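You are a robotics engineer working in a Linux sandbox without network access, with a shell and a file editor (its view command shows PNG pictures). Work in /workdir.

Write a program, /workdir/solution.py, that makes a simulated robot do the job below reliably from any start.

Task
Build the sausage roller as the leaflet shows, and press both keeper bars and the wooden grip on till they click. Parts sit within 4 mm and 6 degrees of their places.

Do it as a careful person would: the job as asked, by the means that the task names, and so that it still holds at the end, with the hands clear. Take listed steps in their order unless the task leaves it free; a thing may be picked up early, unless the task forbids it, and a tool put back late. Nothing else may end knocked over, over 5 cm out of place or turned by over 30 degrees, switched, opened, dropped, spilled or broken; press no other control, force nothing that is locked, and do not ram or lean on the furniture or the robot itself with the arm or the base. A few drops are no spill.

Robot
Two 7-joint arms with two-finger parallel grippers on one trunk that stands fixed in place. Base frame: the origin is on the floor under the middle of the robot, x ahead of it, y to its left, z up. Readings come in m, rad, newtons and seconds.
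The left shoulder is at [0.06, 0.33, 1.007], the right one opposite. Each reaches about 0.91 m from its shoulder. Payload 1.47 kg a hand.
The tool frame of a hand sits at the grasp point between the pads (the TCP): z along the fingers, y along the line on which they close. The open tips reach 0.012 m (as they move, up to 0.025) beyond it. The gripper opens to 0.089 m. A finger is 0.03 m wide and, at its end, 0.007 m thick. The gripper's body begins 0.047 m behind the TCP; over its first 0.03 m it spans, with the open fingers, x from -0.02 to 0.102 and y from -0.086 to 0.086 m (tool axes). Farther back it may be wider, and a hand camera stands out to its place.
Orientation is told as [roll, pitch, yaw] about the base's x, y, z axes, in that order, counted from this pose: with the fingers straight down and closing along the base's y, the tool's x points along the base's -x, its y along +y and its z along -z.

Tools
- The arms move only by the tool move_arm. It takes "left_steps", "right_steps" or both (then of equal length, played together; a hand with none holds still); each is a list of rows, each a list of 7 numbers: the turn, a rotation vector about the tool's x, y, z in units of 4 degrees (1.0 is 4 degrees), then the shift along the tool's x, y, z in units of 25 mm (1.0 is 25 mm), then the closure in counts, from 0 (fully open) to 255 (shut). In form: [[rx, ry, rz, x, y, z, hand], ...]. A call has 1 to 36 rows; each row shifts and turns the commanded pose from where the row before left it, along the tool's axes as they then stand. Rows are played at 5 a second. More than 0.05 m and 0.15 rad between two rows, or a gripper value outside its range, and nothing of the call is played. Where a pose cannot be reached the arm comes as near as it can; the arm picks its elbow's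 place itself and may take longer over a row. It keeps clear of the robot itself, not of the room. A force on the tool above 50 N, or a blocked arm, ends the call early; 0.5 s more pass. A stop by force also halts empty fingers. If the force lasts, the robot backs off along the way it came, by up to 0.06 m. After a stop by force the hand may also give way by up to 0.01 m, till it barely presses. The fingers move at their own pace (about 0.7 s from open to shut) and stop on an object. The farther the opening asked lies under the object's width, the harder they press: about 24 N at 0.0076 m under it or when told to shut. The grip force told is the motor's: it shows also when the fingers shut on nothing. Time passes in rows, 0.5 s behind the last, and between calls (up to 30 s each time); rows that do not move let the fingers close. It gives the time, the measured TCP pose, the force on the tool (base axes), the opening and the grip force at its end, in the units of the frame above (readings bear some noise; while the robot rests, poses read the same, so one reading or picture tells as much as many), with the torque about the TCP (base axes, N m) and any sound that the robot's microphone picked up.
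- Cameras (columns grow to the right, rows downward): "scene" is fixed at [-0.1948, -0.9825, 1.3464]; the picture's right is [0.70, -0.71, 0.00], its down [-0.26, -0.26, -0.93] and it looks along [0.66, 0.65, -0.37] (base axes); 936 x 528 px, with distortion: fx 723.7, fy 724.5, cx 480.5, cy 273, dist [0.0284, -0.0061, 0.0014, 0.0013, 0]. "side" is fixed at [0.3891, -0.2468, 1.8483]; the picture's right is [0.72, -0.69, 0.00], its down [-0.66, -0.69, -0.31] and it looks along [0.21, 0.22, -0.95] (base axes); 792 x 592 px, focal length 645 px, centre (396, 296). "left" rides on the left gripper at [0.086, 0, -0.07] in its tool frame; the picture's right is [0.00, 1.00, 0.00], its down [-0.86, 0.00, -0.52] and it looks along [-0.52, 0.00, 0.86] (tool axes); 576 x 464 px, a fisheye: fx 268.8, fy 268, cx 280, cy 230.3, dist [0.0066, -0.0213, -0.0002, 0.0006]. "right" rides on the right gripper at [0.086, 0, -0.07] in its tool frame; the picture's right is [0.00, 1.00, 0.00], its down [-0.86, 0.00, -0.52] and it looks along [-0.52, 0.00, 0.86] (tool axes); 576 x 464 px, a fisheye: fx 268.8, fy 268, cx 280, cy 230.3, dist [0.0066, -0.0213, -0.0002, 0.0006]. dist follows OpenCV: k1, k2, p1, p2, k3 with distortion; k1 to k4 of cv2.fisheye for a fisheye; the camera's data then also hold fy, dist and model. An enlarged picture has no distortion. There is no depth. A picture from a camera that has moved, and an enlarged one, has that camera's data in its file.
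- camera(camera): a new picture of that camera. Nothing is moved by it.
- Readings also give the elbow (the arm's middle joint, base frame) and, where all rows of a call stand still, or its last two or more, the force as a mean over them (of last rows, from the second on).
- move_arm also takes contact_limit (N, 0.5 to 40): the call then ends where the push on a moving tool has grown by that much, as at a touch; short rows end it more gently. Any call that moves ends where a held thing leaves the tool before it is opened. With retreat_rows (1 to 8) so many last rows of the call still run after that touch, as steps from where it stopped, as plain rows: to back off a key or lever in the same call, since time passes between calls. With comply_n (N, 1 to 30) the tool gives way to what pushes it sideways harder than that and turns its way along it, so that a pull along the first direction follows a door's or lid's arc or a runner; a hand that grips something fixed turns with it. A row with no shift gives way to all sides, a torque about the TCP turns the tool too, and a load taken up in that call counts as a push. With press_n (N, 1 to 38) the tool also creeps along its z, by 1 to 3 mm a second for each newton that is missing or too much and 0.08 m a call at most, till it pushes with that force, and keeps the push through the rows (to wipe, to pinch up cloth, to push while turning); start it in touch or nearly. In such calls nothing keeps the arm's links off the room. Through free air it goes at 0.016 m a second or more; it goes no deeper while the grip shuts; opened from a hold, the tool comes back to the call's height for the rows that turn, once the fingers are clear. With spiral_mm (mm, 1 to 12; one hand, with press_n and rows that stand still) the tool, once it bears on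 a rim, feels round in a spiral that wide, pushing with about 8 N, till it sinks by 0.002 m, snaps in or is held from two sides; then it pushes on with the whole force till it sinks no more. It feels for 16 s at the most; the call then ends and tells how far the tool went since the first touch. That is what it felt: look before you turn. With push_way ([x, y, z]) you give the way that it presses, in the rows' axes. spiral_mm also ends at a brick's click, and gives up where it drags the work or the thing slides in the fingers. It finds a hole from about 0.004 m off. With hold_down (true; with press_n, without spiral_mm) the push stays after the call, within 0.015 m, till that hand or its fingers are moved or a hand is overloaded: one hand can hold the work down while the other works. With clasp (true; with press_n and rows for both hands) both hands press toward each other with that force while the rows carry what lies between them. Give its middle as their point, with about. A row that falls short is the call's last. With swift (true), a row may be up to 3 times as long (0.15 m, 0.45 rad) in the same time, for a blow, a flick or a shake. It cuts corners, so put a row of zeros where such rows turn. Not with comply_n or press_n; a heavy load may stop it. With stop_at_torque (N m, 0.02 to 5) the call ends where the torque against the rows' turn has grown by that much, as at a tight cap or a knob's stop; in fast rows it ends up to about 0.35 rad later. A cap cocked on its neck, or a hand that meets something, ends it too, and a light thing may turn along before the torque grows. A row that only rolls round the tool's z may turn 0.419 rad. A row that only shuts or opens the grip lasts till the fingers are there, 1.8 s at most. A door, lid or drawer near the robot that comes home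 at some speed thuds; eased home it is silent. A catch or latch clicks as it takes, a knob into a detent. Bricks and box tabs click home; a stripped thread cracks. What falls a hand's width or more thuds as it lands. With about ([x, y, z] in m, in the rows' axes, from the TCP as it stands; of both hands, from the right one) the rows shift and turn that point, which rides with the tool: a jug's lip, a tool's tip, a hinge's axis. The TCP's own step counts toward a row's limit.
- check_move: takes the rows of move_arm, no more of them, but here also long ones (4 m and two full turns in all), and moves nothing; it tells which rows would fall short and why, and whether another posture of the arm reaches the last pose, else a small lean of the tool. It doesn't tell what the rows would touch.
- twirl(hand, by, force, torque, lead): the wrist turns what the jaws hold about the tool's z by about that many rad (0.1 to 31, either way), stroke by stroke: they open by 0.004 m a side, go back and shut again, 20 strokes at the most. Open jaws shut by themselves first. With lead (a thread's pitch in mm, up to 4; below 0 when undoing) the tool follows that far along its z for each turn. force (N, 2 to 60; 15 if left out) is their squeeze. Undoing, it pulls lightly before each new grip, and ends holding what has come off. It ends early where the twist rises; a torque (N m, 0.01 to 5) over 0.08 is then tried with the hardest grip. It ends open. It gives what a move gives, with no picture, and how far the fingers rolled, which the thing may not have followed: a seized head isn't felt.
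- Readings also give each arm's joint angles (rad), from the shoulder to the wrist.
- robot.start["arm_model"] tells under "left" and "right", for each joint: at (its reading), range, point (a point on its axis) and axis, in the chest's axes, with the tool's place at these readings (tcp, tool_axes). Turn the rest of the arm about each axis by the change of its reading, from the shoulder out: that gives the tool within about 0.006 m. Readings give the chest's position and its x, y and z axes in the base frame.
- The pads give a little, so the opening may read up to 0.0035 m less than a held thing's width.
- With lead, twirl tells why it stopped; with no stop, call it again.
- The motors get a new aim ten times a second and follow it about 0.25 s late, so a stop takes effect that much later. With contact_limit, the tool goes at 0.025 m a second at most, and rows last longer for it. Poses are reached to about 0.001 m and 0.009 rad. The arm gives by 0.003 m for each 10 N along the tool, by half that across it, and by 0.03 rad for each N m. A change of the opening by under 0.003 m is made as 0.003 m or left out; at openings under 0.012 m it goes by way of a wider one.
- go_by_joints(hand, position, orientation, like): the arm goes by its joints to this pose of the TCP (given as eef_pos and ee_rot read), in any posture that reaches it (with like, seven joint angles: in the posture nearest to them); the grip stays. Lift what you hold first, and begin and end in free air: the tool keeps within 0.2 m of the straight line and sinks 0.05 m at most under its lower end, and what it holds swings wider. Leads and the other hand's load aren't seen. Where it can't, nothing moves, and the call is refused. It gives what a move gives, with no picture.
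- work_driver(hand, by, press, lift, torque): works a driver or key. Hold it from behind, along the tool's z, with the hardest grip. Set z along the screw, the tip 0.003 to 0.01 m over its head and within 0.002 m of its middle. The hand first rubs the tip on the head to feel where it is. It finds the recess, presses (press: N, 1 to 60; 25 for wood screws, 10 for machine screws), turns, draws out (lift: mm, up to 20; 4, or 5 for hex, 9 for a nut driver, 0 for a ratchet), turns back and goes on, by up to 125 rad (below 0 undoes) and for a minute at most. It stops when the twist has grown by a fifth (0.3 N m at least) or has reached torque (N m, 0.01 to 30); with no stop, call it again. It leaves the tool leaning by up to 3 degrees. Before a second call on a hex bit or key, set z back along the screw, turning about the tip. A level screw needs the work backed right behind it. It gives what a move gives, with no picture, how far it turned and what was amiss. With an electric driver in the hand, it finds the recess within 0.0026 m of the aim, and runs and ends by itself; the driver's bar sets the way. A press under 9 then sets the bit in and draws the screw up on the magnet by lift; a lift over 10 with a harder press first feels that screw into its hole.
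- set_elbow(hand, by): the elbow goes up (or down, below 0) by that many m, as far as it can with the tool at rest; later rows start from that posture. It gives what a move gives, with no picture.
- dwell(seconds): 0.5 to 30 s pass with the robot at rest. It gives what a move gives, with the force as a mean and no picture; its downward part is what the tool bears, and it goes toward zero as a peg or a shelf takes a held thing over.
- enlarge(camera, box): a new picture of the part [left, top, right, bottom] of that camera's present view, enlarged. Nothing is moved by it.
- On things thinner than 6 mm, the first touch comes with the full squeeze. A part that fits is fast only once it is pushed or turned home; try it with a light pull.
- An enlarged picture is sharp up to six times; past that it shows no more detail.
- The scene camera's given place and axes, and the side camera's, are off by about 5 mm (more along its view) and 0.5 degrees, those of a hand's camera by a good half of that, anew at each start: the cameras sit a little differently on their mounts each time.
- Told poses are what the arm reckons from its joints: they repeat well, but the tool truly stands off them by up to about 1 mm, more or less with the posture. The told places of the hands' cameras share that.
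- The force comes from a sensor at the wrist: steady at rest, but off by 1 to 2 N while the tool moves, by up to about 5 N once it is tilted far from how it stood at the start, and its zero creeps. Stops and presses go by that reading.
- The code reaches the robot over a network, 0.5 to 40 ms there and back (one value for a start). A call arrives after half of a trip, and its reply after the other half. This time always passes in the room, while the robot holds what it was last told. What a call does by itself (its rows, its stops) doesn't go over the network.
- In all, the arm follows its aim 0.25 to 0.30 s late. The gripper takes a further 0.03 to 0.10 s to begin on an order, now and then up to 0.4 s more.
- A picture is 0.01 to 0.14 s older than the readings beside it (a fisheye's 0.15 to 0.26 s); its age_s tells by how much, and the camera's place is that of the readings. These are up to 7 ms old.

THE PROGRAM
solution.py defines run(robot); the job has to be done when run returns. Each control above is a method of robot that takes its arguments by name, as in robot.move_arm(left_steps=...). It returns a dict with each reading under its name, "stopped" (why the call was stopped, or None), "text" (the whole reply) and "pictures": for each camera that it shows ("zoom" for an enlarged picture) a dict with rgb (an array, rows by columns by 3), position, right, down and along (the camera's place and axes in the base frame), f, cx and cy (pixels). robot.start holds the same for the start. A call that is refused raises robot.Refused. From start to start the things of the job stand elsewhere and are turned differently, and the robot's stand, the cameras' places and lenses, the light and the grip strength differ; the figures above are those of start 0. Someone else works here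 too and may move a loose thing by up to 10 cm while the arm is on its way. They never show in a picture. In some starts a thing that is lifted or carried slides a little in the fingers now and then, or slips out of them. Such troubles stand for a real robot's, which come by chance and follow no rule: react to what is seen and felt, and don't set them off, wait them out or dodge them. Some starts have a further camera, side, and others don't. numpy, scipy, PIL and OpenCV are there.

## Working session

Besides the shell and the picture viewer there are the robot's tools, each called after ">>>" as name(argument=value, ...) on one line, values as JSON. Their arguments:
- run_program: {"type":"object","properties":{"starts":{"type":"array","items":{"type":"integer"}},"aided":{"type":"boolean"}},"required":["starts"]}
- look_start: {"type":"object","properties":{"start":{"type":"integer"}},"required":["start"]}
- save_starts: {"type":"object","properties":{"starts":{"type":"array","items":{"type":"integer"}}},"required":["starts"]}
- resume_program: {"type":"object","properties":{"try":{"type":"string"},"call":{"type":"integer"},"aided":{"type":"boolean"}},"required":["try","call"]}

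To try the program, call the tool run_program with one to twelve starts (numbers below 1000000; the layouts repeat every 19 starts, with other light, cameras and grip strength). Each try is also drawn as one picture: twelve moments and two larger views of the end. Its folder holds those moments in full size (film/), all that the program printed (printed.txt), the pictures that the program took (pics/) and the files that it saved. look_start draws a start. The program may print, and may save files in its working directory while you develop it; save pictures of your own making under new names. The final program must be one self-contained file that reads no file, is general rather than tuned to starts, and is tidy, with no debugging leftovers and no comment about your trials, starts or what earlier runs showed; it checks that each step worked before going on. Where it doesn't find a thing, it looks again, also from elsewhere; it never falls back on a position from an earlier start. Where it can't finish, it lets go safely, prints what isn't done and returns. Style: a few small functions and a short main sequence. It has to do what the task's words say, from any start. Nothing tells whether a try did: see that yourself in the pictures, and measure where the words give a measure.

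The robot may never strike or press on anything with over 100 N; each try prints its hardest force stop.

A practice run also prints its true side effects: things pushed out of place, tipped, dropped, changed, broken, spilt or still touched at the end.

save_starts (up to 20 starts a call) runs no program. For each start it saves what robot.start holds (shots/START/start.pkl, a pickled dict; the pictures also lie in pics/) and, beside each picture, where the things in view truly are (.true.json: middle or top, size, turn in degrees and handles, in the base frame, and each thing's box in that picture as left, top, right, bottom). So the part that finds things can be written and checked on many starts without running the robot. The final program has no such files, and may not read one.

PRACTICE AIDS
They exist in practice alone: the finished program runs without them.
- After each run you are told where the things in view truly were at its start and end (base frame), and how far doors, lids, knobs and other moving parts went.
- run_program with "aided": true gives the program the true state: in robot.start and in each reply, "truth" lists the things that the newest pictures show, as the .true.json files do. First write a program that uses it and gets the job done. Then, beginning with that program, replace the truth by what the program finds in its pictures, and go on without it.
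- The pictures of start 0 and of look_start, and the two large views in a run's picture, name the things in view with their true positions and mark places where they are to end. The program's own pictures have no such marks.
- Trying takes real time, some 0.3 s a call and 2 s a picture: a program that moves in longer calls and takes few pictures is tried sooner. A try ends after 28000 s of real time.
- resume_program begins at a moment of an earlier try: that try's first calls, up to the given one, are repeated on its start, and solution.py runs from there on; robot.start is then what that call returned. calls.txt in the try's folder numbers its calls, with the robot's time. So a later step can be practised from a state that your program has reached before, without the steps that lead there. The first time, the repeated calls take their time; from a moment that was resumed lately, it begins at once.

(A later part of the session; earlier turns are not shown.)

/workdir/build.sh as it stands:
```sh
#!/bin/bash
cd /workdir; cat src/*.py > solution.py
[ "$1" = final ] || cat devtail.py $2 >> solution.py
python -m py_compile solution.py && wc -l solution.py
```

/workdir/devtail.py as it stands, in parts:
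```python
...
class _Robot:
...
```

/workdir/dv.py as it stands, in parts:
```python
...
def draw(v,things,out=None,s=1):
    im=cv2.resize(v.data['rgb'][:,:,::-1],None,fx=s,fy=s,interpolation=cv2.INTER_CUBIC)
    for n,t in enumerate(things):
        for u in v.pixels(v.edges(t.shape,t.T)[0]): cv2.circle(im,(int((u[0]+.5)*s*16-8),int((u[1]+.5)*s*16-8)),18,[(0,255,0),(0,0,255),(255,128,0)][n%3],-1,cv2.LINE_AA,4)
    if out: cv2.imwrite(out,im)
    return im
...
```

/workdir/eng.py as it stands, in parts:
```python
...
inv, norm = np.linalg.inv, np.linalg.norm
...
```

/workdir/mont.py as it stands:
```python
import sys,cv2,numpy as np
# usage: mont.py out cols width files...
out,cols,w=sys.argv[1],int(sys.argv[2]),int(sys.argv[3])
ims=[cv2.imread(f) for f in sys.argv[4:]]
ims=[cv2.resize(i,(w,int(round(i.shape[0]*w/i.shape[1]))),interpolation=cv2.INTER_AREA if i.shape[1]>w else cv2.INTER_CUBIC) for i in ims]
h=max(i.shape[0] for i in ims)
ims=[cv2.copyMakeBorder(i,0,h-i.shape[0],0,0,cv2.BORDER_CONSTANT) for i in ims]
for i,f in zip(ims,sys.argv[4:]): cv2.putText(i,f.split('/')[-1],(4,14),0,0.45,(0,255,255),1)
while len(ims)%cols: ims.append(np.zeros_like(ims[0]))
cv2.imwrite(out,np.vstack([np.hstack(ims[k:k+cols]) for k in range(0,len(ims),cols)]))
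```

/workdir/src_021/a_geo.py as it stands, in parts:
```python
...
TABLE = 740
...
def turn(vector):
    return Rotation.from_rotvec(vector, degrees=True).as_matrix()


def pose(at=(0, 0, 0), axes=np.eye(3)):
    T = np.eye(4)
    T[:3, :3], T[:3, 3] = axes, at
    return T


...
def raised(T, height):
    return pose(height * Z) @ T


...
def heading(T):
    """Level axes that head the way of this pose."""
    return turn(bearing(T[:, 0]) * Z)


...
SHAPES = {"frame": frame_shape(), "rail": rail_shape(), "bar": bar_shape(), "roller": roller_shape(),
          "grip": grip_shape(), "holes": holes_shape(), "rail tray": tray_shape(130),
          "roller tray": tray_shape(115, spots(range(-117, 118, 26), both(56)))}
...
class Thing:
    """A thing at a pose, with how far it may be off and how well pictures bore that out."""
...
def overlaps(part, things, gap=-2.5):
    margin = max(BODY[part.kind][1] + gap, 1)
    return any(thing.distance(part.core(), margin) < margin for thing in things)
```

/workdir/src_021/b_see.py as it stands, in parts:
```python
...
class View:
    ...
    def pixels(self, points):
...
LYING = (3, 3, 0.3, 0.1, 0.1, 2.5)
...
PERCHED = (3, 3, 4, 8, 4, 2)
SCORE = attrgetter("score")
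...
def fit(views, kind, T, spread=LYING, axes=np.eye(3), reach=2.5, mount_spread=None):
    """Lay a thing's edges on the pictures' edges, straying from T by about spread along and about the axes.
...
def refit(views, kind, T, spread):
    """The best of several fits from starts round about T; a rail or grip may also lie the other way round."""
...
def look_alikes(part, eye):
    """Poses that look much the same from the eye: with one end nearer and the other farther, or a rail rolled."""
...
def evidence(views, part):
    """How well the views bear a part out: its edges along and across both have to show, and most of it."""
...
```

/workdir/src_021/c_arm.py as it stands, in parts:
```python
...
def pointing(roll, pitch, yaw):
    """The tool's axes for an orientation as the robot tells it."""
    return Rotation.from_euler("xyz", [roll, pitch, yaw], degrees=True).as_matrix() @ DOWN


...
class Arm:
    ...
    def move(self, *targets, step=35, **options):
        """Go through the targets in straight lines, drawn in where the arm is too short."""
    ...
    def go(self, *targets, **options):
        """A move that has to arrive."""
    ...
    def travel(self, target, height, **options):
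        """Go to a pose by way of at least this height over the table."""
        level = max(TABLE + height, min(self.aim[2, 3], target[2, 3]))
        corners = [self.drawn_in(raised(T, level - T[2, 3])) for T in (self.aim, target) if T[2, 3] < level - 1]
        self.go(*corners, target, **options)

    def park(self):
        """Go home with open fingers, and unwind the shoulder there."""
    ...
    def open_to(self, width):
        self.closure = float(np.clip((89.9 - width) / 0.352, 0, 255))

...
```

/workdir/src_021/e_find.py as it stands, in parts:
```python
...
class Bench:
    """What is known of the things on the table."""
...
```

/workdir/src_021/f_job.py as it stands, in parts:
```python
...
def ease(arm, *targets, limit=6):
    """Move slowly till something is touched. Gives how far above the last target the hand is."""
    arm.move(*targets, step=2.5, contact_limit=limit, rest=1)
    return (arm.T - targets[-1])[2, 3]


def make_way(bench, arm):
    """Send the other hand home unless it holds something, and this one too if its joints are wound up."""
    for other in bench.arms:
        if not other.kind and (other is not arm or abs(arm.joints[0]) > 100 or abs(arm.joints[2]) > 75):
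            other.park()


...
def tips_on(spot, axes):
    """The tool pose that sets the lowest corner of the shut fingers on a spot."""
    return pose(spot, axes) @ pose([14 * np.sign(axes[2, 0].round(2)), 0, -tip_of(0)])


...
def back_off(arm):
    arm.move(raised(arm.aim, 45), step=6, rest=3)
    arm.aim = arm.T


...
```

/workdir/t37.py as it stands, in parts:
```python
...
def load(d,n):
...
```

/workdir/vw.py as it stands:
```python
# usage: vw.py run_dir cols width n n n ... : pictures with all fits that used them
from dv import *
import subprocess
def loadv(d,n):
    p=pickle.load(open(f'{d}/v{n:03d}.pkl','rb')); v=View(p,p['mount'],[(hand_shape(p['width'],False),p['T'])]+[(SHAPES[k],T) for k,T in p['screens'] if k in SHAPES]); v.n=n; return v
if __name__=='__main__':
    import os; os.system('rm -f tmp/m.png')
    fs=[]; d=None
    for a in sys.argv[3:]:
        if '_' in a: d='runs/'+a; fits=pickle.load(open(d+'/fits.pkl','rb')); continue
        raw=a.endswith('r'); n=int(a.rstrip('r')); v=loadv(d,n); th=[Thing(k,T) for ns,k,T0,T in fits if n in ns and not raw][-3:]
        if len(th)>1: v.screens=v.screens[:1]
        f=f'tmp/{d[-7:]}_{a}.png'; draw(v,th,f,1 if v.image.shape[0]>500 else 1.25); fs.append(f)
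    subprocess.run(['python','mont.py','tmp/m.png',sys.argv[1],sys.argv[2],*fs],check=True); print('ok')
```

```bash
cd /workdir && for d in runs/021_* runs/020_* runs/019_*; do echo "== $d"; awk '/^PRESS_HOME/{k=$2; sub(/\(.*/,"",k)} /press[0-9]+/{s=$0; sub(/q[-0-9,]+ /,"",s); sub(/push_\[[^]]*\]/,"",s); print k, substr(s,1,130)}' $d/log.txt | grep -v press5 | sed -e "s/{'heard': 'snap'.*/SNAP/" ; done
```

```text
== runs/021_start10
bar   #1092 t2276 r n8 (765.4,-73.2,827.2|-0.4,37.5,-97.3) w0.0 F[-13.4  -4.9  24.5] press24   SNAP
bar   #1145 t2334 l n8 (601.0,-49.6,826.4|0.1,23.6,83.5) w0.0 F[-10.    9.4  24.7] press24   SNAP
== runs/021_start16
bar   #355 t572 l n8 (680.4,-144.7,826.8|0.6,24.4,-165.7) w0.0 F[-6.3  6.4 22.5] press24   SNAP
bar   #461 t790 l n8 (645.2,14.3,825.4|0.3,14.6,-165.9) w0.0 F[-8.6  4.5 24.3] press24    
bar   #462 t792 l n8 (645.3,14.3,825.4|0.3,14.6,-165.9) w0.0 F[-11.6   6.   30.2] press30    
bar   #463 t794 l n8 (646.9,13.3,825.6|0.5,14.8,-165.8) w0.0 F[-12.3   6.7  37.5] press37    
bar   #543 t939 l n8 (646.7,15.5,825.8|0.2,14.0,-165.8) w0.0 F[-7.3  5.2 24.2] press24   SNAP
grip   #629 t1148 r n8 (680.3,-191.2,835.2|-0.3,0.7,-166.2) w0.0 F[-5.6 -1.8 22.6] press24   SNAP
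== runs/021_start2
bar   #305 t435 l n8 (683.7,-20.9,826.1|0.0,13.7,177.0) w0.0 F[-12.5   7.1  24. ] press24   SNAP
bar   #387 t610 l n8 (693.0,141.4,825.6|0.5,13.6,177.4) w0.0 F[-8.7  2.1 24.4] press24    
bar   #388 t612 l n8 (693.0,141.4,825.6|0.5,13.5,177.4) w0.0 F[-11.9   3.2  30. ] press30    
bar   #389 t614 l n8 (693.1,141.4,825.5|0.5,13.5,177.4) w0.0 F[-16.2   4.5  36.9] press37    
bar   #471 t765 l n8 (691.8,142.9,826.1|0.2,12.9,177.0) w0.0 F[-13.9   3.7  23.7] press24   SNAP
grip   #511 t854 r n8 (684.8,-62.7,838.0|-0.2,10.2,-158.1) w0.0 F[-8.6 -3.6 22.7] press24   SNAP
== runs/021_start25
bar   #393 t662 l n8 (692.5,-26.0,826.9|0.3,14.2,-177.7) w0.0 F[-12.5   6.5  24.2] press24   SNAP
bar   #497 t834 l n8 (685.8,138.1,826.7|-0.2,15.0,-177.8) w0.0 F[-11.    3.   23.7] press24    
bar   #498 t837 l n8 (685.8,138.1,826.7|-0.2,15.0,-177.8) w0.0 F[-14.1   4.1  29.3] press30    
bar   #499 t839 l n8 (687.9,137.3,826.6|-0.1,15.4,-177.8) w0.0 F[-14.8   5.   37.2] press37    
bar   #576 t985 l n8 (686.0,138.1,826.8|0.2,14.8,-177.5) w0.0 F[-13.2   3.2  24.1] press24   SNAP
grip   #620 t1065 r n8 (675.6,-78.1,837.1|0.0,0.1,-157.4) w0.0 F[-11.8  -4.7  25. ] press24    
grip   #621 t1067 r n8 (675.9,-78.1,836.8|0.0,0.2,-157.4) w0.0 F[-15.   -5.8  30.1] press30    
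grip   #622 t1068 r n8 (678.9,-78.2,836.0|0.0,0.6,-157.4) w0.0 F[-0.4 -0.4  1.4] press37  stopped in row 3 (right hand): the force on t
== runs/021_start31
bar   #451 t787 l n8 (706.1,-115.3,827.2|0.6,28.8,-174.6) w0.0 F[-11.8   8.9  23.6] press24   SNAP
bar   #532 t890 l n8 (698.2,49.0,826.3|-0.1,13.8,-175.2) w0.0 F[-13.6   6.4  24.5] press24   SNAP
grip   #613 t1055 r n8 (723.1,-159.0,835.7|-0.1,0.8,-165.4) w0.0 F[-7.  -2.1 24.5] press24   SNAP
== runs/021_start32
bar   #720 t1540 l n8 (694.8,-116.3,830.9|0.2,15.6,173.8) w0.0 F[-10.    6.3  24.2] press24    
bar   #721 t1542 l n8 (697.1,-118.0,830.8|0.6,16.3,174.0) w0.0 F[-7.3  4.8 29.6] press30    
bar   #722 t1544 l n8 (697.1,-118.0,830.8|0.8,16.4,174.1) w0.0 F[-10.8   6.5  37.3] press37    
bar   #836 t1732 r n8 (699.6,-117.0,825.8|-0.8,13.0,173.2) w0.0 F[-6.8 -2.7 22.4] press24   SNAP
bar   #870 t1774 l n8 (715.8,47.6,826.4|0.1,14.1,173.8) w0.0 F[-13.8   6.2  24.4] press24   SNAP
grip   #1024 t2193 r n8 (718.5,98.4,840.1|-0.1,20.7,-145.8) w0.0 F[-8.3 -6.9 23.7] press24    
grip   #1025 t2195 r n8 (719.2,98.8,839.3|0.0,21.1,-145.8) w0.0 F[-9.7 -7.6 29.4] press30   SNAP
== runs/020_start10
== runs/020_start22
bar   #483 t692 l n8 (715.9,-4.0,826.8|0.2,15.1,94.3) w0.0 F[-13.6   7.1  24.4] press24   SNAP
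bar   #514 t730 l n8 (552.8,-15.4,826.7|-0.2,14.8,94.5) w0.0 F[-10.5   8.   23.7] press24   SNAP
grip   #554 t799 r n8 (769.7,10.4,839.0|0.5,20.0,-155.7) w0.0 F[-8.7 -3.2 24. ] press24   SNAP
== runs/020_start25
== runs/020_start27
== runs/020_start28
bar   #552 t798 l n8 (682.2,-72.4,826.4|0.4,14.6,-177.2) w0.0 F[-7.3  5.4 22.9] press24   SNAP
bar   #641 t911 l n8 (670.4,91.8,827.4|0.3,23.3,-177.2) w0.0 F[-10.    5.4  23.9] press24    
bar   #642 t913 l n8 (670.4,91.8,827.4|0.4,23.4,-177.2) w0.0 F[-13.1   6.8  29.4] press30    
bar   #643 t915 l n8 (670.5,91.8,827.3|0.4,23.4,-177.2) w0.0 F[-17.7   8.9  37.6] press37    
grip   #707 t1075 r n8 (666.4,-121.8,836.3|0.5,0.4,-162.6) w0.0 F[-7.9 -2.5 24.6] press24   SNAP
== runs/020_start30
bar   #1320 t2027 l n8 (646.8,-24.7,826.9|0.5,14.0,177.5) w0.0 F[-13.    8.8  24.5] press24   SNAP
bar   #1376 t2081 l n8 (653.6,138.4,826.8|0.2,14.1,177.6) w0.0 F[-13.8   5.3  23.5] press24   SNAP
grip   #1417 t2151 r n8 (626.3,-77.1,836.1|-0.3,0.2,-157.4) w0.0 F[-9.7 -5.1 23. ] press24   SNAP
== runs/020_start31
== runs/020_start32
== runs/019_start1
#330   #334 t534 l n8 (708.2,9.5,826.5|-0.7,14.5,93.1) w0.0 F[-12.9   7.2  24.5] press24   SNAP
#372   #376 t577 l n8 (544.7,1.0,826.1|0.1,13.5,93.0) w0.0 F[-10.3   8.6  24.5] press24   SNAP
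#414   #418 t673 r n8 (760.2,21.6,839.4|0.4,20.8,-151.8) w0.0 F[-9.8 -4.9 23.8] press24   SNAP
== runs/019_start10
#395   #399 t582 r n8 (795.4,-77.6,836.8|1.3,36.0,-97.0) w0.0 F[-2.4 -1.3 23.5] press24    
#395   #400 t585 r n8 (799.3,-77.2,833.1|2.5,36.5,-96.5) w0.0 F[ 4.6  0.4 29.8] press30    
#395   #401 t587 r n8 (802.0,-78.1,832.7|2.9,36.8,-96.4) w0.0 F[1.7 0.1 1. ] press37  stopped in row 8 (right hand): the arm was blocke
#481   #485 t705 l n8 (630.0,-44.3,826.4|-0.0,35.5,82.4) w0.0 F[-10.1   8.4  24.8] press24   SNAP
#509   #513 t747 l n8 (593.6,-52.5,835.0|-0.3,0.8,142.0) w0.0 F[-6.5  5.7 23.3] press24   SNAP
== runs/019_start15
#305   #309 t474 l n8 (665.2,-82.6,826.5|0.2,15.0,-179.5) w0.0 F[-10.    6.8  24.1] press24   SNAP
#340   #344 t514 l n8 (661.4,82.6,826.8|0.3,15.2,-179.6) w0.0 F[-12.9   5.4  24.3] press24   SNAP
#383   #388 t591 r n8 (647.0,-134.1,837.6|-0.8,0.8,-159.5) w0.0 F[-10.8  -3.3  23.2] press24    
#383   #389 t593 r n8 (647.2,-134.0,836.7|-0.8,1.1,-159.4) w0.0 F[-13.2  -3.5  29.7] press30   SNAP
```

```bash
cd /workdir && cat t34.py; cat t33.py; cat dv.py; cat xlib.py | head -60; cat ed.py; cat p.py | head -20
```

```text
# replay locate on recorded true candidates
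from vw import *
import re
K={'rail':'side rail','roller':'steel','bar':'keeper','grip':'wooden'}
D=[x for x in pickle.load(open('tmp/cands.pkl','rb')) if x['kind'] in sys.argv[1].split(',') and x['off2'][0]<14 and re.search(sys.argv[2],x['d'])]
step=int(sys.argv[3]) if len(sys.argv)>3 else 1
for x in D[::step]:
    v=loadv(x['d'],x['n']); fs=sorted((int(re.findall(r'\d+',f)[-1]),f) for f in glob.glob(x['d']+'/state*.pkl')); s=pickle.load(open([f for n,f in fs if n<=x['n']][-1],'rb'))
    known=[Thing(k,T) for k,T in v.data['screens'] if k in SHAPES]; trays=[Thing(k,T) for k,T in s['trays']]
    tr=min([t for t in v.data['truth'] if K[x['kind']] in t['name']],key=lambda t:norm(v.pixels(np.array(t['centre'])*1000)-v.pixels(x['T2'][:3,3]))); c=np.array(tr['centre'])*1000
    if any(norm(k.T[:3,3]-c)<8 for k in known): continue
    flat=abs(x['T0'][2,0])<0.003 and x['T0'][2,3]<766 and (x['kind']=='rail' or x['T0'][2,3]<757.9)
    t0=time.time(); p=locate([v],Thing(x['kind'],x['T0'],LYING if flat else PERCHED),known+trays); t1=time.time()
    f=fit([v],x['kind'],x['T1'],6*[.01],reach=1)
    print(x['d'][6:].replace('start',''),x['n'],x['kind'],'F' if flat else 'P','z%d t%d'%(c[2],tr['tilt']),'old err %.0f %.0f'%(norm(x['T1'][:3,3]-c),norm(x['T2'][:3,3]-c)),'(%.2f)'%f.score,'new %.0f'%norm(p.T[:3,3]-c),'P'*(p.doubt==PERCHED),'%.2f'%p.score,'roll %.0f'%np.degrees(np.arctan2(p.T[2,1],p.T[2,2])),'%.1fs'%(t1-t0),flush=True)
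# evidence at logged picks
from vw import *
K={'rail':'side rail','roller':'steel','bar':'keeper','grip':'wooden'}; R={}
for d in sorted(glob.glob('runs/020*')+glob.glob('runs/019*')):
    fits=pickle.load(open(d+'/fits.pkl','rb'))
    for a,b in zip(fits,fits[1:]):
        if not(a[0]==b[0] and a[1]==b[1] in K and len(a[0])>1 and np.allclose(a[3],b[2])): continue
        vs=[loadv(d,n) for n in a[0]]
        if vs[0].data['width']<45 and not vs[0].data['screens']: continue
        if not vs[0].data['screens']: continue
        kind=a[1]; tp=[np.array(t['centre'])*1000 for t in vs[0].data['truth'] or [] if K[kind] in t['name']]
        e=[evidence(vs,Thing(kind,T)) for T in (a[3],b[3])]; off=min([norm(p-b[3][:3,3]) for p in tp]+[99])
        R.setdefault(kind,[]).append((round(max(e),2),round(off),d[6:].replace('start',''),a[0][0],round(b[3][2,3])))
for k in R:
    t=sorted(r for r in R[k] if r[1]<6); print(k,len(t),t[:6],'median',t[len(t)//2][0]); print('   false',[r for r in R[k] if r[1]>=6])
import pickle,glob,json,time,sys
exec(''.join(open(f).read() for f in sorted(glob.glob('/workdir/src/*.py'))))
np.set_printoptions(suppress=True,linewidth=170,precision=2)
def mkview(p,mount=np.eye(4)): return View(p,mount,[(hand_shape(p['width'],False),p['T'])])
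def show(t): return '%s(%.1f,%.1f,%.1f|%.1f) %.2f'%(t.kind,*t.T[:3,3],bearing(t.T[:3,0]),t.score)
def draw(v,things,out=None,s=1):
    im=cv2.resize(v.data['rgb'][:,:,::-1],None,fx=s,fy=s,interpolation=cv2.INTER_CUBIC)
    for n,t in enumerate(things):
        for u in v.pixels(v.edges(t.shape,t.T)[0]): cv2.circle(im,(int((u[0]+.5)*s*16-8),int((u[1]+.5)*s*16-8)),18,[(0,255,0),(0,0,255),(255,128,0)][n%3],-1,cv2.LINE_AA,4)
    if out: cv2.imwrite(out,im)
    return im
def truth(s):
    th={}
    for f in glob.glob(f'/workdir/shots/{s%19}/pics/*.true.json'):
        for t in json.load(open(f))['things']: th[(t['name'],tuple(t['centre']))]=t
    return list(th.values())
def as_things(th):
    out=[]
    for t in th:
        n,c,y=t['name'],np.array(t['centre'])*1000,t['yaw']
        if 'frame' in n: out.append(Thing('frame',pose([*c[:2],740],turn(y*Z))@pose(-25.5*X)))
        elif 'tray' in n: out.append(Thing('rail tray' if 'rail' in n else 'roller tray',pose([*c[:2],740],turn((y+90)*Z))))
        elif 'rail' in n: out.append(Thing('rail',pose(c,turn(y*Z))))
        elif 'keeper' in n: out.append(Thing('bar',pose(c,turn((y+90)*Z))))
        elif 'steel' in n: out.append(Thing('roller',pose(c,turn(y*Z))))
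        elif 'grip' in n: out.append(Thing('grip',pose(c,turn((y-90)*Z)@turn((t['tilt']-90)*Y))))
    return out
class Fake:
    def __init__(s,n): s.start=pickle.load(open(f'/workdir/shots/{n}/start.pkl','rb'))
import numpy as np, cv2, pickle, time, os
from scipy.spatial.transform import Rotation as Rot
R0=np.diag([-1.,1,-1])
def rot_of(rpy): return Rot.from_euler('xyz',rpy).as_matrix()@R0
def rpy_of(R): return Rot.from_matrix(R@R0).as_euler('xyz').tolist()
def rv(v): return Rot.from_rotvec(v).as_matrix()
def tool(yaw,lean=0,roll=0):
    return rv([0,0,np.radians(yaw)])@R0@rv([0,np.radians(lean),0])@rv([np.radians(roll),0,0])
class X:
    def __init__(s,robot):
        s.r=robot; s.last=robot.start; s.g={'left':0,'right':0}; s.log=[]
    def pose(s,h): return np.array(s.last[h+'_eef_pos']),rot_of(s.last[h+'_ee_rot'])
    def rows(s,h,p,R,step=0.04,ang=0.12):
        p0,Ra=s.pose(h); w=Rot.from_matrix(Ra.T@R).as_rotvec(); d=np.array(p)-p0
        n=max(1,int(np.ceil(max(np.linalg.norm(d)/step,np.linalg.norm(w)/ang))))
        out=[]
        for i in range(n):
            out.append([*(w/n/np.radians(4)),*((Ra@rv(w*i/n)).T@d/n/0.025),s.g[h]])
        return [[float(v) for v in r] for r in out]
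    def move(s,h,p,R,g=None,step=0.04,**kw):
        if g is not None: s.g[h]=g
        rows=s.rows(h,p,R,step)
        for k in range(0,len(rows),36):
            t=time.time(); s.last=s.r.move_arm(**{h+'_steps':rows[k:k+36]},**kw)
        q,Q=s.pose(h)
        print('move',h,'err',((q-p)*1000).round(1),np.degrees(Rot.from_matrix(Q@R.T).as_rotvec()).round(2),s.last['stopped'],'q',s.last[h+'_joint angles'],'F',s.last[h+'_force'],'w',s.last[h+'_grip_width'],'t',s.last['t'],'real %.1f'%(time.time()-t),list(s.last.get('pictures',{})))
        return s.last
    def jump(s,h,p,R,**kw):
        s.last=s.r.go_by_joints(hand=h,position=[float(v) for v in p],orientation=rpy_of(R),**kw)
        q,Q=s.pose(h)
        print('jump',h,'err',((q-p)*1000).round(1),np.degrees(Rot.from_matrix(Q@R.T).as_rotvec()).round(2),s.last['stopped'],'q',s.last[h+'_joint angles'],'t',s.last['t'])
    def snap(s,name,cam,box=None):
        t=time.time()
        r=s.r.camera(camera=cam) if box is None else s.r.enlarge(camera=cam,box=[float(b) for b in box])
        p=dict(r['pictures'][cam if box is None else 'zoom'])
        p['reading']={k:v for k,v in s.last.items() if k not in('pictures','text')}; p['cam']=cam; p['box']=box
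        cv2.imwrite(name+'.png',p['rgb'][:,:,::-1]); pickle.dump(p,open(name+'.pkl','wb'))
        print('snap',name,p['rgb'].shape,p['f'],p['cx'],p['cy'],p['along'],'real %.1f'%(time.time()-t))
        return p
def project(p,P):
    d=np.atleast_2d(P)-p['position']; x,y,z=d@p['right'],d@p['down'],d@p['along']
    if p.get('model')=='fisheye':
        r=np.hypot(x,y)+1e-12; t=np.arctan2(r,z); k=p['dist']
        td=t*(1+k[0]*t**2+k[1]*t**4+k[2]*t**6+k[3]*t**8)
        return np.c_[p['cx']+p['f']*td*x/r,p['cy']+p['fy']*td*y/r]
    return np.c_[p['cx']+p['f']*x/z,p['cy']+p.get('fy',p['f'])*y/z]
class Y(X):
    def __init__(s,robot):
        super().__init__(robot); s.ang={}
        for h in('left','right'):
            s.ang[h]=np.array([0. if robot.start[h+'_joint angles'][6]*robot.start['arm_model'][h]['axis'][6][2]<0 else 360.,0,0])
    def go(s,h,p,yaw,lean=0,roll=0,g=None,step=0.04,still=1,**kw):
        if g is not None: s.g[h]=g
        p0,Ra=s.pose(h); a0=s.ang[h]; a1=np.array([yaw,lean,roll],float); p=np.array(p,float)
        n=max(1,int(np.ceil(max(np.linalg.norm(p-p0)/step,np.abs(a1-a0).sum()/7.5))))
        rows=[]; pp,RR=p0,Ra
        for i in range(1,n+1):
            q=p0+(p-p0)*i/n; Q=tool(*(a0+(a1-a0)*i/n))
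            rows.append([float(v) for v in [*(Rot.from_matrix(RR.T@Q).as_rotvec()/np.radians(4)),*(RR.T@(q-pp)/0.025),s.g[h]]]); pp,RR=q,Q
        rows+=[[0,0,0,0,0,0,s.g[h]]]*still
def sub(f,a,b,new):
    f='/workdir/'+f; s=open(f).read(); i=s.index(a); j=s.index(b,i+1) if b else len(s); open(f,'w').write(s[:i]+new+s[j:])
def rep(f,a,b):
    f='/workdir/'+f; s=open(f).read(); assert s.count(a)==1,(s.count(a),a); open(f,'w').write(s.replace(a,b))
from ed import *
sub('src/d_plan.py','''             *((7, spun(roll * X), 39.5''','''    "bar": [''','')
rep('src/d_plan.py','''(0.8,), (0, 10, 20)) for roll in both(90)),
''','''(0.8,), (0, 10, 20)) for roll in both(90))],
''')
sub('src/d_plan.py','def grasps(','        for along, depth','''def grasps(kind, roll=0):
    """The ways to hold a thing: a cost, the tool's pose in the thing's axes and the width between the pads.

    A rail that leans, rolled by so much, may also be taken from straight above by its upper and lower edges.
    """
    ways, (width, height) = [], abs(turn(roll * X)[1:, 1:]) @ [4, 40]
    leaning = [(3, spun(-roll * X), width, (0, *both(25, 50, 75)), (height / 2 - 1.2, height / 2 - 2.5), (0, 10))]
    for base, side, width, alongs, depths, leans in HOLDS[kind] + leaning * (5 < abs(abs(roll) - 90) < 40):
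''')
rep('src/d_plan.py','''    best = None
    for (cost, grasp, width), arm in product(ways or grasps(part.kind), arms):''','''    best, roll = None, round(bearing(part.T[2, [2, 1]])) if part.kind == "rail" else 0
    for (cost, grasp, width), arm in product(ways or grasps(part.kind, roll), arms):''')
rep('src/f_job.py','range(3, 78, 3)','range(3, 111, 3)')
rep('src/f_job.py','''            if overlaps(ahead, bench.built() + bench.trays + bench.snags, -1.5) or moved.T[0, 3] < 570:
''','''            if overlaps(ahead, fixed, -1.5) or way[0] < 0 and moved.T[0, 3] < bench.frame.T[0, 3] - 90:
```

```bash
cd /workdir && cat > dev_press.py <<'EOF'


def run(robot):
    robot = _Robot(robot)
    bench = Bench(robot)
    f = [t for t in robot.start['truth'] if 'frame' in t['name']][0]
    c = np.array(f['centre']) * 1000 - 25.5 * turn(f['yaw'] * Z) @ X
    print(c)
    for arm in bench.arms: arm.park()
    for arm, lean in ((bench.arms[0], 15), (bench.arms[1], 0), (bench.arms[1], 20)):
        make_way(bench, arm)
        arm.open_to(0)
        T = tips_on([c[0] + 10, c[1], TABLE], pointing(0, lean, 180 - 10 * arm.outward))
        arm.travel(raised(T, 30), 150, rest=3)
        for tilt in (0, 0.1, 0.2, 0.3, 'comply'):
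            arm.go(raised(T, 8), step=10, rest=2)
            ease(arm, raised(T, -3), limit=3)
            home = (arm.shoulder - arm.T[:3, 3]) * [1, 1, 0]; home /= norm(home)
            way = -Z + (0 if tilt == 'comply' else tilt) * home; way /= norm(way)
            p0 = arm.T[:3, 3].copy()
            for force in (24, 30):
                try:
                    arm.move(arm.aim, step=2.5, rest=7, press_n=force, push_way=(way @ arm.T[:3, :3]).tolist(), **({'comply_n': 3} if tilt == 'comply' else {}))
                except robot.Refused as e:
                    print('refused', e); break
                print(arm.side, lean, tilt, force, 'in %.1f side %.1f up %.1f' % (arm.force @ home, arm.force @ np.cross(Z, home), arm.force[2]), (arm.T[:3, 3] - p0).round(1))
            back_off(arm)
        arm.park()
EOF
./build.sh dev dev_press.py
```

```text
1572 solution.py
```

>>> run_program(starts=[2], aided=true)

```text
start 2: the program crashed; ended at 81 s after 35 calls; force stops 0; side effects: none; picture: runs/022_start2/film.png
truly, at the start (base frame, m): sausage roller frame middle [0.679, 0.036, 0.767], turned -93.0 degrees; notched side rail middle [0.668, 0.42, 0.764], turned 0.0 degrees; notched side rail middle [0.668, 0.375, 0.764], turned 0.0 degrees; steel roller middle [0.563, -0.275, 0.755], turned -95.0 degrees; steel roller middle [0.615, -0.28, 0.755], turned -95.0 degrees; steel roller middle [0.666, -0.285, 0.755], turned -95.0 degrees; steel roller middle [0.718, -0.29, 0.755], turned -95.0 degrees; steel roller middle [0.77, -0.295, 0.755], turned -95.0 degrees; black keeper bar middle [0.668, 0.33, 0.751], turned -90.0 degrees; black keeper bar middle [0.668, 0.285, 0.751], turned -90.0 degrees; wooden roller grip middle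 [0.571, 0.234, 0.757], turned 11.0 degrees; roller rail tray middle [0.668, 0.327, 0.751], turned -90.0 degrees
truly, at the end (base frame, m): sausage roller frame middle [0.679, 0.036, 0.767], turned -93.0 degrees; notched side rail middle [0.668, 0.42, 0.764], turned 0.0 degrees; notched side rail middle [0.668, 0.375, 0.764], turned 0.0 degrees; steel roller middle [0.563, -0.275, 0.755], turned -95.0 degrees; steel roller middle [0.615, -0.28, 0.755], turned -95.0 degrees; steel roller middle [0.666, -0.285, 0.755], turned -95.0 degrees; steel roller middle [0.718, -0.29, 0.755], turned -95.0 degrees; steel roller middle [0.77, -0.295, 0.755], turned -95.0 degrees; black keeper bar middle [0.668, 0.33, 0.751], turned -90.0 degrees; black keeper bar middle [0.668, 0.285, 0.751], turned -90.0 degrees; wooden roller grip middle [0.571, 0.234, 0.757], turned 11.0 degrees; sausage roller leaflet middle [0.93, 0.0, 0.873], turned -90.0 degrees; roller rail tray middle [0.668, 0.327, 0.751], turned -90.0 degrees; roller tray middle [0.667, -0.285, 0.747], turned -95.0 degrees
[680.33  61.47 767.  ]
left 15 0 24 in 12.9 side -0.1 up 24.4 [ 1.5 -0.5 -0.3]
left 15 0 30 in 16.3 side -0.1 up 29.7 [ 1.8 -0.7 -0.3]
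left 15 0.1 24 in 11.5 side -0.3 up 26.1 [ 0.6 -0.4  0. ]
left 15 0.1 30 in 15.3 side -0.5 up 31.7 [ 0.6 -0.4  0. ]
left 15 0.2 24 in 10.0 side -0.4 up 27.0 [0. 0. 0.]
left 15 0.2 30 in 11.3 side -0.4 up 32.8 [-0.1  0.   0. ]
left 15 0.3 24 in 5.7 side 0.2 up 26.3 [-0.2  0.   0. ]
left 15 0.3 30 in 5.9 side -0.3 up 33.6 [-0.4  0.1  0.1]
left 15 comply 24 in 4.0 side 0.4 up 23.5 [ 1.9 -0.5 -0.1]
left 15 comply 30 in 1.7 side 0.6 up 29.8 [ 2.3 -0.6 -0.3]
Traceback (most recent call last):
  File "solution.py", line 1558, in run
    arm.travel(raised(T, 30), 150, rest=3)
    ~~~~~~~~~~^^^^^^^^^^^^^^^^^^^^^^^^^^^^
  File "solution.py", line 700, in travel
    self.go(*corners, target, **options)
    ~~~~~~~^^^^^^^^^^^^^^^^^^^^^^^^^^^^^
  File "solution.py", line 687, in go
    raise Trouble(f"the {self.side} arm did not arrive ({stopped})")
<run_path>.Trouble: the right arm did not arrive (None)
```

```bash
cd /workdir && cut -c1-150 runs/022_start2/log.txt | sed -n 3,34p
```

```text
  #3 t8 r n1 (379.8,-571.1,1065.2|0.0,0.0,0.0) w88.7 F[ 0.2  0.  -0.3] q-47,-15,9,116,2,78,140    
  #4 t15 r n31 (571.2,-350.8,980.4|0.1,25.0,-180.0) w88.7 F[ 0.1 -1.4  0.4] q-12,-7,9,132,4,30,-5    
  #5 t19 l n16 (696.7,61.0,796.3|-0.1,14.9,169.9) w0.0 F[ 0.  -0.3  0. ] q22,44,0,85,-6,35,18    
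  #6 t20 l n5 (696.9,60.1,774.6|-0.1,14.9,169.9) w0.0 F[ 0.1 -0.3  0.2] q23,47,0,84,-7,33,18    
  #7 t22 l n6 (697.7,59.9,767.4|-0.1,14.9,169.9) w0.0 F[-0.2 -0.2  0.8] q23,48,0,84,-7,33,18 conta3 stopped in row 6 (left hand): TOUCH  
    short 3.1
  #8 t24 l n8 (699.2,59.4,767.1|0.0,15.0,169.9) w0.0 F[-11.8   5.1  24.4] q23,48,0,83,-7,33,18 press24 push_[-0.2570805518921551, 0.001932778667749310
  #9 t27 l n8 (699.5,59.2,767.1|0.0,15.0,169.9) w0.0 F[-15.    6.5  29.7] q23,48,0,83,-7,33,18 press30 push_[-0.259012816398972, 0.0, 0.96587388459419
  #10 t29 l n11 (698.4,59.6,789.3|-0.1,14.9,169.9) w0.0 F[ 0.  -0.3  0. ] q23,46,0,84,-6,35,18    
  #11 t31 l n4 (697.5,60.5,775.0|-0.1,14.9,169.9) w0.0 F[ 0.1 -0.3  0.3] q23,47,0,84,-6,33,18    
  #12 t33 l n6 (697.1,60.1,767.3|-0.1,14.9,169.9) w0.0 F[-0.1 -0.2  0.7] q23,48,0,84,-7,32,18 conta3 stopped in row 6 (left hand): TOUCH  
    short 3.0
  #13 t35 l n8 (697.7,59.7,767.3|0.0,15.2,169.9) w0.0 F[-10.5   4.8  26.1] q23,48,0,84,-7,32,18 press24 push_[-0.3495323792662435, -0.0203624348293639
  #14 t37 l n8 (697.7,59.7,767.3|0.0,15.2,169.9) w0.0 F[-13.9   6.4  31.7] q23,48,0,84,-7,32,18 press30 push_[-0.35423270535215, -0.022138800310647307
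  #15 t40 l n11 (695.4,61.1,787.5|0.0,15.2,169.9) w0.0 F[ 0.1 -0.5 -0.1] q23,45,0,85,-6,33,18    
  #16 t41 l n4 (697.2,60.2,775.4|0.0,15.0,169.9) w0.0 F[-0.1 -0.5  0.3] q23,47,0,85,-6,33,18    
  #17 t43 l n6 (697.4,60.0,767.2|0.0,15.0,169.9) w0.0 F[ 0.  -0.4  0.3] q23,48,0,84,-6,32,18 conta3 stopped in row 6 (left hand): TOUCH  
    short 2.9
  #18 t45 l n8 (697.4,60.0,767.2|0.1,15.6,169.9) w0.0 F[-9.   4.3 27. ] q23,48,0,85,-7,31,18 press24 push_[-0.43865994069026415, -0.043627395252142716
  #19 t47 l n8 (697.3,60.0,767.2|0.2,15.8,169.9) w0.0 F[-10.2   4.8  32.8] q23,47,0,85,-7,31,19 press30 push_[-0.44761379336459295, -0.045413631012653
  #20 t50 l n11 (692.7,62.2,785.2|0.1,15.0,169.9) w0.0 F[ 0.  -0.4  0. ] q23,45,0,86,-6,33,18    
  #21 t51 l n4 (697.4,60.1,774.9|0.1,15.0,169.9) w0.0 F[-0.1 -0.4  0.2] q23,47,0,84,-6,33,18    
  #22 t53 l n6 (697.7,59.8,767.2|0.1,15.0,169.9) w0.0 F[ 0.1 -0.6  0.6] q23,48,0,84,-6,32,18 conta3 stopped in row 6 (left hand): TOUCH  
    short 2.9
  #23 t55 l n8 (697.5,59.8,767.2|0.3,16.0,170.0) w0.0 F[-5.3  2.  26.3] q23,47,0,86,-6,30,18 press24 push_[-0.5186706220686214, -0.0656546909385212, 0
  #24 t57 l n8 (697.3,59.9,767.3|0.4,16.5,170.0) w0.0 F[-5.3  2.6 33.6] q23,47,0,86,-7,30,19 press30 push_[-0.5329653314437431, -0.06872736422833718, 
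  #25 t60 l n11 (690.5,63.1,782.8|0.2,15.0,169.9) w0.0 F[ 0.2 -0.4  0.1] q23,44,0,87,-6,33,18    
  #26 t62 l n4 (697.4,60.3,775.3|0.2,15.0,169.9) w0.0 F[ 0.  -0.5  0.2] q23,47,0,84,-6,33,18    
  #27 t63 l n6 (697.6,59.2,767.3|-0.3,15.0,170.1) w0.0 F[-0.2 -0.1  0.8] q23,48,0,84,-7,32,19 conta3 stopped in row 6 (left hand): TOUCH  
    short 3.0
  #28 t65 l n8 (699.5,58.7,767.2|0.1,14.6,170.1) w0.0 F[-3.8  1.2 23.5] q23,48,0,83,-6,33,18 press24 push_[-0.25901281639897206, 0.004829349300623512,
  #29 t68 l n8 (699.9,58.6,767.0|0.0,13.8,170.1) w0.0 F[-1.8  0.1 29.8] q23,49,0,81,-6,35,18 press30 push_[-0.25224540863437805, -0.001935325301159685
```

```bash
cd /workdir && cat > t38.py <<'EOF'
# replay all locates: lying and perched fits against truth -> tmp/loc_K.pkl
from vw import *
import re
K={'rail':'side rail','roller':'steel','bar':'keeper','grip':'wooden'}
def P(s):
    a,b=s.split('|'); return pose([float(x) for x in a.split(',')],Rotation.from_euler('xyz',[float(x) for x in b.split(',')],degrees=True).as_matrix())
out=[]
for d in sys.argv[2:]:
    fs=sorted((int(re.findall(r'\d+',f)[-1]),f) for f in glob.glob(d+'/state*.pkl'))
    for l in open(d+'/log.txt'):
        m=re.match(r'\s+locate \[([\d, ]+)\] (\w+) \(([^)]*)\) from \(([^)]*)\) ([\d.]+) ?(P?)',l)
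        if not m or m[2] not in K: continue
        ns=[int(x) for x in m[1].split(',')]; kind=m[2]; T1,T0=P(m[3]),P(m[4])
        if T0[2,3]>825: continue
        vs=[loadv(d,n) for n in ns]; v=vs[0]
        trs=[t for t in v.data['truth'] or [] if K[kind] in t['name']]
        if not trs: continue
        tr=min(trs,key=lambda t:norm(v.pixels(np.array(t['centre'])*1000)-v.pixels(T1[:3,3]))); c=np.array(tr['centre'])*1000
        ray=(c-v.T[:3,3])/norm(c-v.T[:3,3]); off=norm(np.cross(T1[:3,3]-c,ray))
        if off>10: continue
        s=pickle.load(open([f for n,f in fs if n<=ns[0]][-1],'rb'))
        known=[Thing(k,T) for k,T in v.data['screens'] if k in SHAPES]+[Thing(k,T) for k,T in s['trays']]
        known=[k for k in known if norm(k.T[:3,3]-c)>8]
        flat=(abs(T0[2,0])<0.003 or kind=='grip' and (abs(T0[2,0]-0.052)<0.006 or T0[2,0]>0.999)) and T0[2,3]<(766 if kind=='rail' else 778 if kind=='grip' else 757.9)
        eye=v.T[:3,3]
        seen=perched=refit(vs,kind,T0,LYING if flat else PERCHED)
        for _ in range(2):
            perched=max((fit(vs,kind,T,PERCHED,heading(T)) for T in look_alikes(perched,eye)),key=SCORE)
            perched=max(perched,refit(vs,kind,perched.T,PERCHED),key=SCORE)
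        out.append(dict(d=d,ns=ns,kind=kind,flat=flat,T0=T0,L=seen.T,Ls=seen.score,Le=evidence(vs,seen),P=perched.T,Ps=perched.score,Pe=evidence(vs,perched),c=c,tilt=tr['tilt'],yaw=tr['yaw'],over=overlaps(seen,known),known=[(k.kind,k.T) for k in known]))
        pickle.dump(out,open('tmp/loc_%s.pkl'%sys.argv[1],'wb'))
print('done',len(out))
EOF
export OMP_NUM_THREADS=1; grep -c locate runs/021_*/log.txt; (timeout 560 python t38.py a runs/021_start16 runs/021_start25 runs/021_start32 & timeout 560 python t38.py b runs/021_start2 runs/021_start31 runs/021_start10; wait)
```

```text
runs/021_start10/log.txt:375
runs/021_start16/log.txt:65
runs/021_start2/log.txt:34
runs/021_start25/log.txt:84
runs/021_start31/log.txt:108
runs/021_start32/log.txt:213
done 213
done 221
```

```bash
cd /workdir && cat > t39.py <<'EOF'
from vw import *
D=sum((pickle.load(open(f,'rb')) for f in ('tmp/loc_a.pkl','tmp/loc_b.pkl')),[])
for kind in sys.argv[1].split(','):
    print('==',kind,sum(x['kind']==kind for x in D))
    rows=[]
    for x in D:
        if x['kind']!=kind: continue
        eL,eP=norm(x['L'][:3,3]-x['c']),norm(x['P'][:3,3]-x['c'])
        chosen='P' if x['Ps']>x['Ls']+0.06*(x['flat'] and not x['over']) else 'L'
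        e=eP if chosen=='P' else eL
        if (chosen=='P' and x['flat']) or e>4:
            rows.append('%s %d%s %s z%d t%d | L %.2f/%.2f e%.0f | P %.2f/%.2f e%.0f z%.0f s%.0f %s%s'%(x['d'][9:].replace('start',''),x['ns'][0],'c' if len(x['ns'])>1 else ' ','F' if x['flat'] else 'P',x['c'][2],x['tilt'],x['Ls'],x['Le'],eL,x['Ps'],x['Pe'],eP,x['P'][2,3],np.degrees(np.arcsin(x['P'][2,0])),chosen,' o'*x['over']))
    print('\n'.join(rows))
EOF
python t39.py grip,bar
```

```text
== grip 69
16 42  F z757 t86 | L 0.73/0.70 e1 | P 0.82/0.81 e1 z757 s9 P
16 133  F z757 t86 | L 0.74/0.73 e1 | P 0.80/0.80 e1 z757 s9 P
16 282  F z757 t86 | L 0.74/0.70 e1 | P 0.82/0.82 e1 z757 s9 P
16 407  F z757 t86 | L 0.72/0.70 e2 | P 0.80/0.82 e2 z757 s8 P
16 546c P z757 t86 | L 0.69/0.73 e2 | P 0.73/0.71 e13 z747 s10 P
25 40  F z754 t87 | L 0.74/0.74 e2 | P 0.81/0.84 e2 z753 s1 P
25 196  F z754 t87 | L 0.75/0.75 e1 | P 0.82/0.83 e1 z753 s1 P
25 287  F z754 t87 | L 0.73/0.73 e2 | P 0.81/0.84 e2 z752 s1 P
25 420  F z754 t87 | L 0.75/0.76 e1 | P 0.82/0.85 e2 z752 s1 P
25 444  F z754 t87 | L 0.74/0.74 e1 | P 0.80/0.83 e2 z753 s1 P
32 40  F z758 t87 | L 0.71/0.67 e1 | P 0.80/0.81 e1 z757 s6 P
32 105  F z758 t87 | L 0.70/0.65 e1 | P 0.81/0.80 e1 z757 s6 P
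32 134  F z758 t87 | L 0.72/0.68 e1 | P 0.81/0.81 e0 z758 s7 P
32 164  F z758 t87 | L 0.71/0.67 e1 | P 0.81/0.81 e1 z757 s7 P
32 199  F z758 t87 | L 0.72/0.67 e1 | P 0.81/0.80 e1 z757 s7 P
32 242  F z758 t87 | L 0.71/0.67 e1 | P 0.81/0.81 e1 z757 s6 P
32 291  F z757 t86 | L 0.72/0.69 e1 | P 0.83/0.84 e1 z757 s7 P
32 336  F z757 t86 | L 0.71/0.67 e1 | P 0.82/0.83 e1 z757 s7 P
32 380  F z757 t86 | L 0.72/0.70 e1 | P 0.82/0.83 e1 z757 s7 P
32 438  F z757 t86 | L 0.71/0.68 e1 | P 0.83/0.84 e1 z757 s7 P
32 647  F z757 t86 | L 0.71/0.67 e1 | P 0.82/0.82 e1 z757 s7 P
32 752  F z757 t86 | L 0.70/0.66 e1 | P 0.80/0.81 e1 z757 s7 P
32 910  F z754 t87 | L 0.18/0.19 e48 | P 0.55/0.30 e207 z918 s37 P
32 911  F z754 t87 | L 0.17/0.19 e36 | P 0.43/0.46 e143 z864 s40 P
32 912  F z754 t87 | L 0.21/0.25 e44 | P 0.41/0.43 e260 z956 s63 P
32 934  F z753 t86 | L 0.19/0.17 e43 | P 0.35/0.38 e49 z787 s58 P
32 935  F z753 t86 | L 0.18/0.21 e38 | P 0.49/0.52 e171 z889 s46 P
32 978  F z754 t87 | L 0.16/0.20 e50 | P 0.41/0.33 e157 z867 s25 P
32 979  F z754 t87 | L 0.17/0.15 e38 | P 0.50/0.38 e147 z873 s36 P
2 41  F z757 t87 | L 0.73/0.69 e2 | P 0.83/0.83 e3 z755 s6 P
31 41  F z757 t87 | L 0.78/0.79 e2 | P 0.84/0.87 e2 z756 s1 P
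31 573  F z799 t108 | L 0.43/0.29 e49 | P 0.82/0.86 e2 z799 s-18 P
10 37  F z777 t0 | L 0.86/0.89 e1 | P 0.88/0.94 e1 z777 s89 P o
10 75  F z777 t0 | L 0.85/0.89 e0 | P 0.86/0.91 e0 z777 s89 P o
10 136  F z777 t0 | L 0.85/0.89 e0 | P 0.87/0.93 e1 z778 s89 P o
10 194  F z777 t0 | L 0.85/0.87 e1 | P 0.86/0.91 e0 z777 s89 P o
10 290  F z777 t0 | L 0.82/0.84 e0 | P 0.84/0.90 e0 z777 s89 P o
10 352  F z777 t0 | L 0.80/0.82 e1 | P 0.82/0.86 e1 z777 s89 P o
10 519  F z777 t0 | L 0.82/0.84 e1 | P 0.84/0.88 e1 z778 s88 P o
10 617  F z777 t0 | L 0.81/0.86 e1 | P 0.83/0.88 e1 z777 s89 P o
10 772  F z777 t0 | L 0.80/0.81 e1 | P 0.83/0.88 e1 z778 s88 P o
10 887  F z777 t0 | L 0.81/0.82 e1 | P 0.83/0.87 e1 z777 s89 P o
10 1148c F z777 t0 | L 0.78/0.83 e0 | P 0.80/0.84 e1 z777 s87 P o
10 1166  F z753 t86 | L 0.21/0.24 e43 | P 0.39/0.37 e104 z663 s34 P
10 1167  F z753 t86 | L 0.23/0.25 e42 | P 0.40/0.51 e222 z919 s66 P
10 1172  F z753 t86 | L 0.74/0.67 e1 | P 0.85/0.86 e2 z751 s5 P
10 1217  F z755 t93 | L 0.82/0.79 e2 | P 0.87/0.89 e1 z754 s-2 P o
== bar 99
16 412c P z747 t90 | L 0.88/0.86 e3 | P 0.89/0.86 e7 z745 s1 P
16 466c P z792 t180 | L 0.79/0.85 e6 | P 0.79/0.85 e7 z789 s1 P o
25 502c P z792 t180 | L 0.80/0.66 e6 | P 0.82/0.74 e8 z789 s0 P o
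25 530c F z756 t90 | L 0.70/0.70 e5 | P 0.88/0.93 e3 z753 s-4 P
32 38  F z751 t0 | L 0.86/0.93 e1 | P 0.92/0.98 e1 z751 s0 P
32 132  F z751 t0 | L 0.88/0.94 e1 | P 0.95/0.98 e9 z760 s5 P
32 162  F z751 t0 | L 0.88/0.94 e1 | P 0.95/0.98 e9 z760 s5 P
32 240  F z751 t0 | L 0.88/0.94 e1 | P 0.95/0.98 e9 z759 s5 P
32 653  F z752 t180 | L 0.87/0.89 e6 | P 0.92/0.97 e2 z754 s2 P o
32 725c P z797 t178 | L 0.83/0.86 e9 | P 0.85/0.88 e6 z796 s-5 P o
2 336c F z756 t90 | L 0.82/0.87 e5 | P 0.90/0.87 e6 z754 s3 P
2 392c P z792 t180 | L 0.81/0.86 e8 | P 0.86/0.88 e10 z799 s6 P o
2 421c F z756 t90 | L 0.84/0.91 e5 | P 0.90/0.92 e3 z755 s3 L
```

```bash
cd /workdir && python t39.py rail,roller | grep -v 'e[0-9][0-9][0-9]' | head -90
```

```text
== rail 60
32 99  F z760 t0 | L 0.66/0.67 e4 | P 0.75/0.76 e2 z759 s-0 P
32 214  F z742 t90 | L 0.71/0.72 e1 | P 0.78/0.78 e4 z745 s0 P
32 261c F z742 t90 | L 0.64/0.66 e1 | P 0.74/0.71 e2 z740 s-1 P
32 453  F z765 t0 | L 0.73/0.68 e5 | P 0.86/0.86 e1 z765 s0 P
10 152  F z764 t2 | L 0.70/0.71 e4 | P 0.81/0.82 e1 z763 s2 P
== roller 206
16 106c F z755 t2 | L 0.58/0.57 e2 | P 0.66/0.69 e2 z754 s2 P
16 169c F z755 t2 | L 0.60/0.61 e2 | P 0.68/0.70 e2 z754 s2 P
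16 198c F z755 t2 | L 0.59/0.58 e2 | P 0.67/0.70 e2 z754 s1 P
16 225c F z755 t1 | L 0.59/0.61 e2 | P 0.65/0.67 e3 z754 s2 P
16 286  F z757 t11 | L 0.61/0.63 e2 | P 0.63/0.65 e1 z757 s2 P o
25 43  F z755 t2 | L 0.66/0.68 e1 | P 0.71/0.74 e2 z754 s-1 P o
25 44  F z755 t2 | L 0.67/0.71 e1 | P 0.73/0.74 e4 z751 s1 P o
25 45  F z755 t2 | L 0.67/0.68 e1 | P 0.71/0.74 e3 z752 s1 P o
25 46  F z755 t2 | L 0.72/0.72 e1 | P 0.76/0.78 e2 z754 s-1 P o
25 47  F z755 t2 | L 0.66/0.68 e1 | P 0.72/0.75 e4 z751 s2 P o
25 302  P z776 t4 | L 0.51/0.52 e29 | P 0.54/0.55 e31 z804 s3 P
25 327  P z776 t11 | L 0.52/0.53 e28 | P 0.62/0.60 e94 z856 s-18 P
32 593c F z755 t3 | L 0.71/0.70 e1 | P 0.76/0.76 e2 z754 s-1 P o
31 372c F z755 t5 | L 0.56/0.58 e2 | P 0.61/0.63 e3 z753 s1 P o
10 42  F z755 t2 | L 0.67/0.70 e2 | P 0.75/0.78 e3 z752 s0 P
10 300  F z755 t2 | L 0.71/0.71 e2 | P 0.77/0.81 e3 z753 s-0 P
10 629  F z776 t34 | L 0.51/0.39 e25 | P 0.71/0.58 e13 z763 s3 P o
10 645  P z755 t3 | L 0.44/0.46 e22 | P 0.45/0.45 e23 z777 s3 P
10 646  P z755 t3 | L 0.42/0.45 e36 | P 0.43/0.45 e36 z788 s-7 P
10 650  P z755 t3 | L 0.44/0.46 e37 | P 0.47/0.48 e38 z788 s-7 P
10 699  P z755 t3 | L 0.53/0.55 e23 | P 0.65/0.68 e11 z761 s2 P
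10 700  P z755 t3 | L 0.50/0.51 e36 | P 0.61/0.63 e81 z828 s-10 P
10 701  P z755 t3 | L 0.56/0.56 e28 | P 0.56/0.54 e99 z834 s-26 P
10 705  P z755 t3 | L 0.61/0.65 e44 | P 0.72/0.75 e6 z755 s-6 P
10 796  P z755 t34 | L 0.46/0.47 e36 | P 0.45/0.48 e36 z787 s-4 L
10 843  P z755 t5 | L 0.53/0.55 e25 | P 0.58/0.59 e66 z811 s-5 P
10 844  P z755 t34 | L 0.60/0.61 e45 | P 0.62/0.64 e40 z790 s-4 P
10 945  P z776 t11 | L 0.54/0.56 e24 | P 0.58/0.60 e22 z796 s9 P
10 962  P z755 t6 | L 0.57/0.58 e22 | P 0.58/0.57 e15 z763 s-5 P
10 1022c F z755 t7 | L 0.62/0.63 e1 | P 0.69/0.71 e3 z753 s2 P
```

```bash
cd /workdir && cat > t40.py <<'EOF'
from vw import *
D=sum((pickle.load(open(f,'rb')) for f in ('tmp/loc_a.pkl','tmp/loc_b.pkl')),[])
ims=[]
for d,n in (('32',105),('16',42),('25',40),('16',546)):
    x=[x for x in D if x['d'].endswith('start'+d) and x['ns'][0]==n][0]
    v=loadv(x['d'],x['ns'][-1])
    ims.append(np.vstack([cv2.resize(draw(v,[Thing('grip',x[k])]),(400,400)) for k in 'LP']))
cv2.imwrite('tmp/m.png',np.hstack(ims))
EOF
python t40.py
```

```text
(no output)
```

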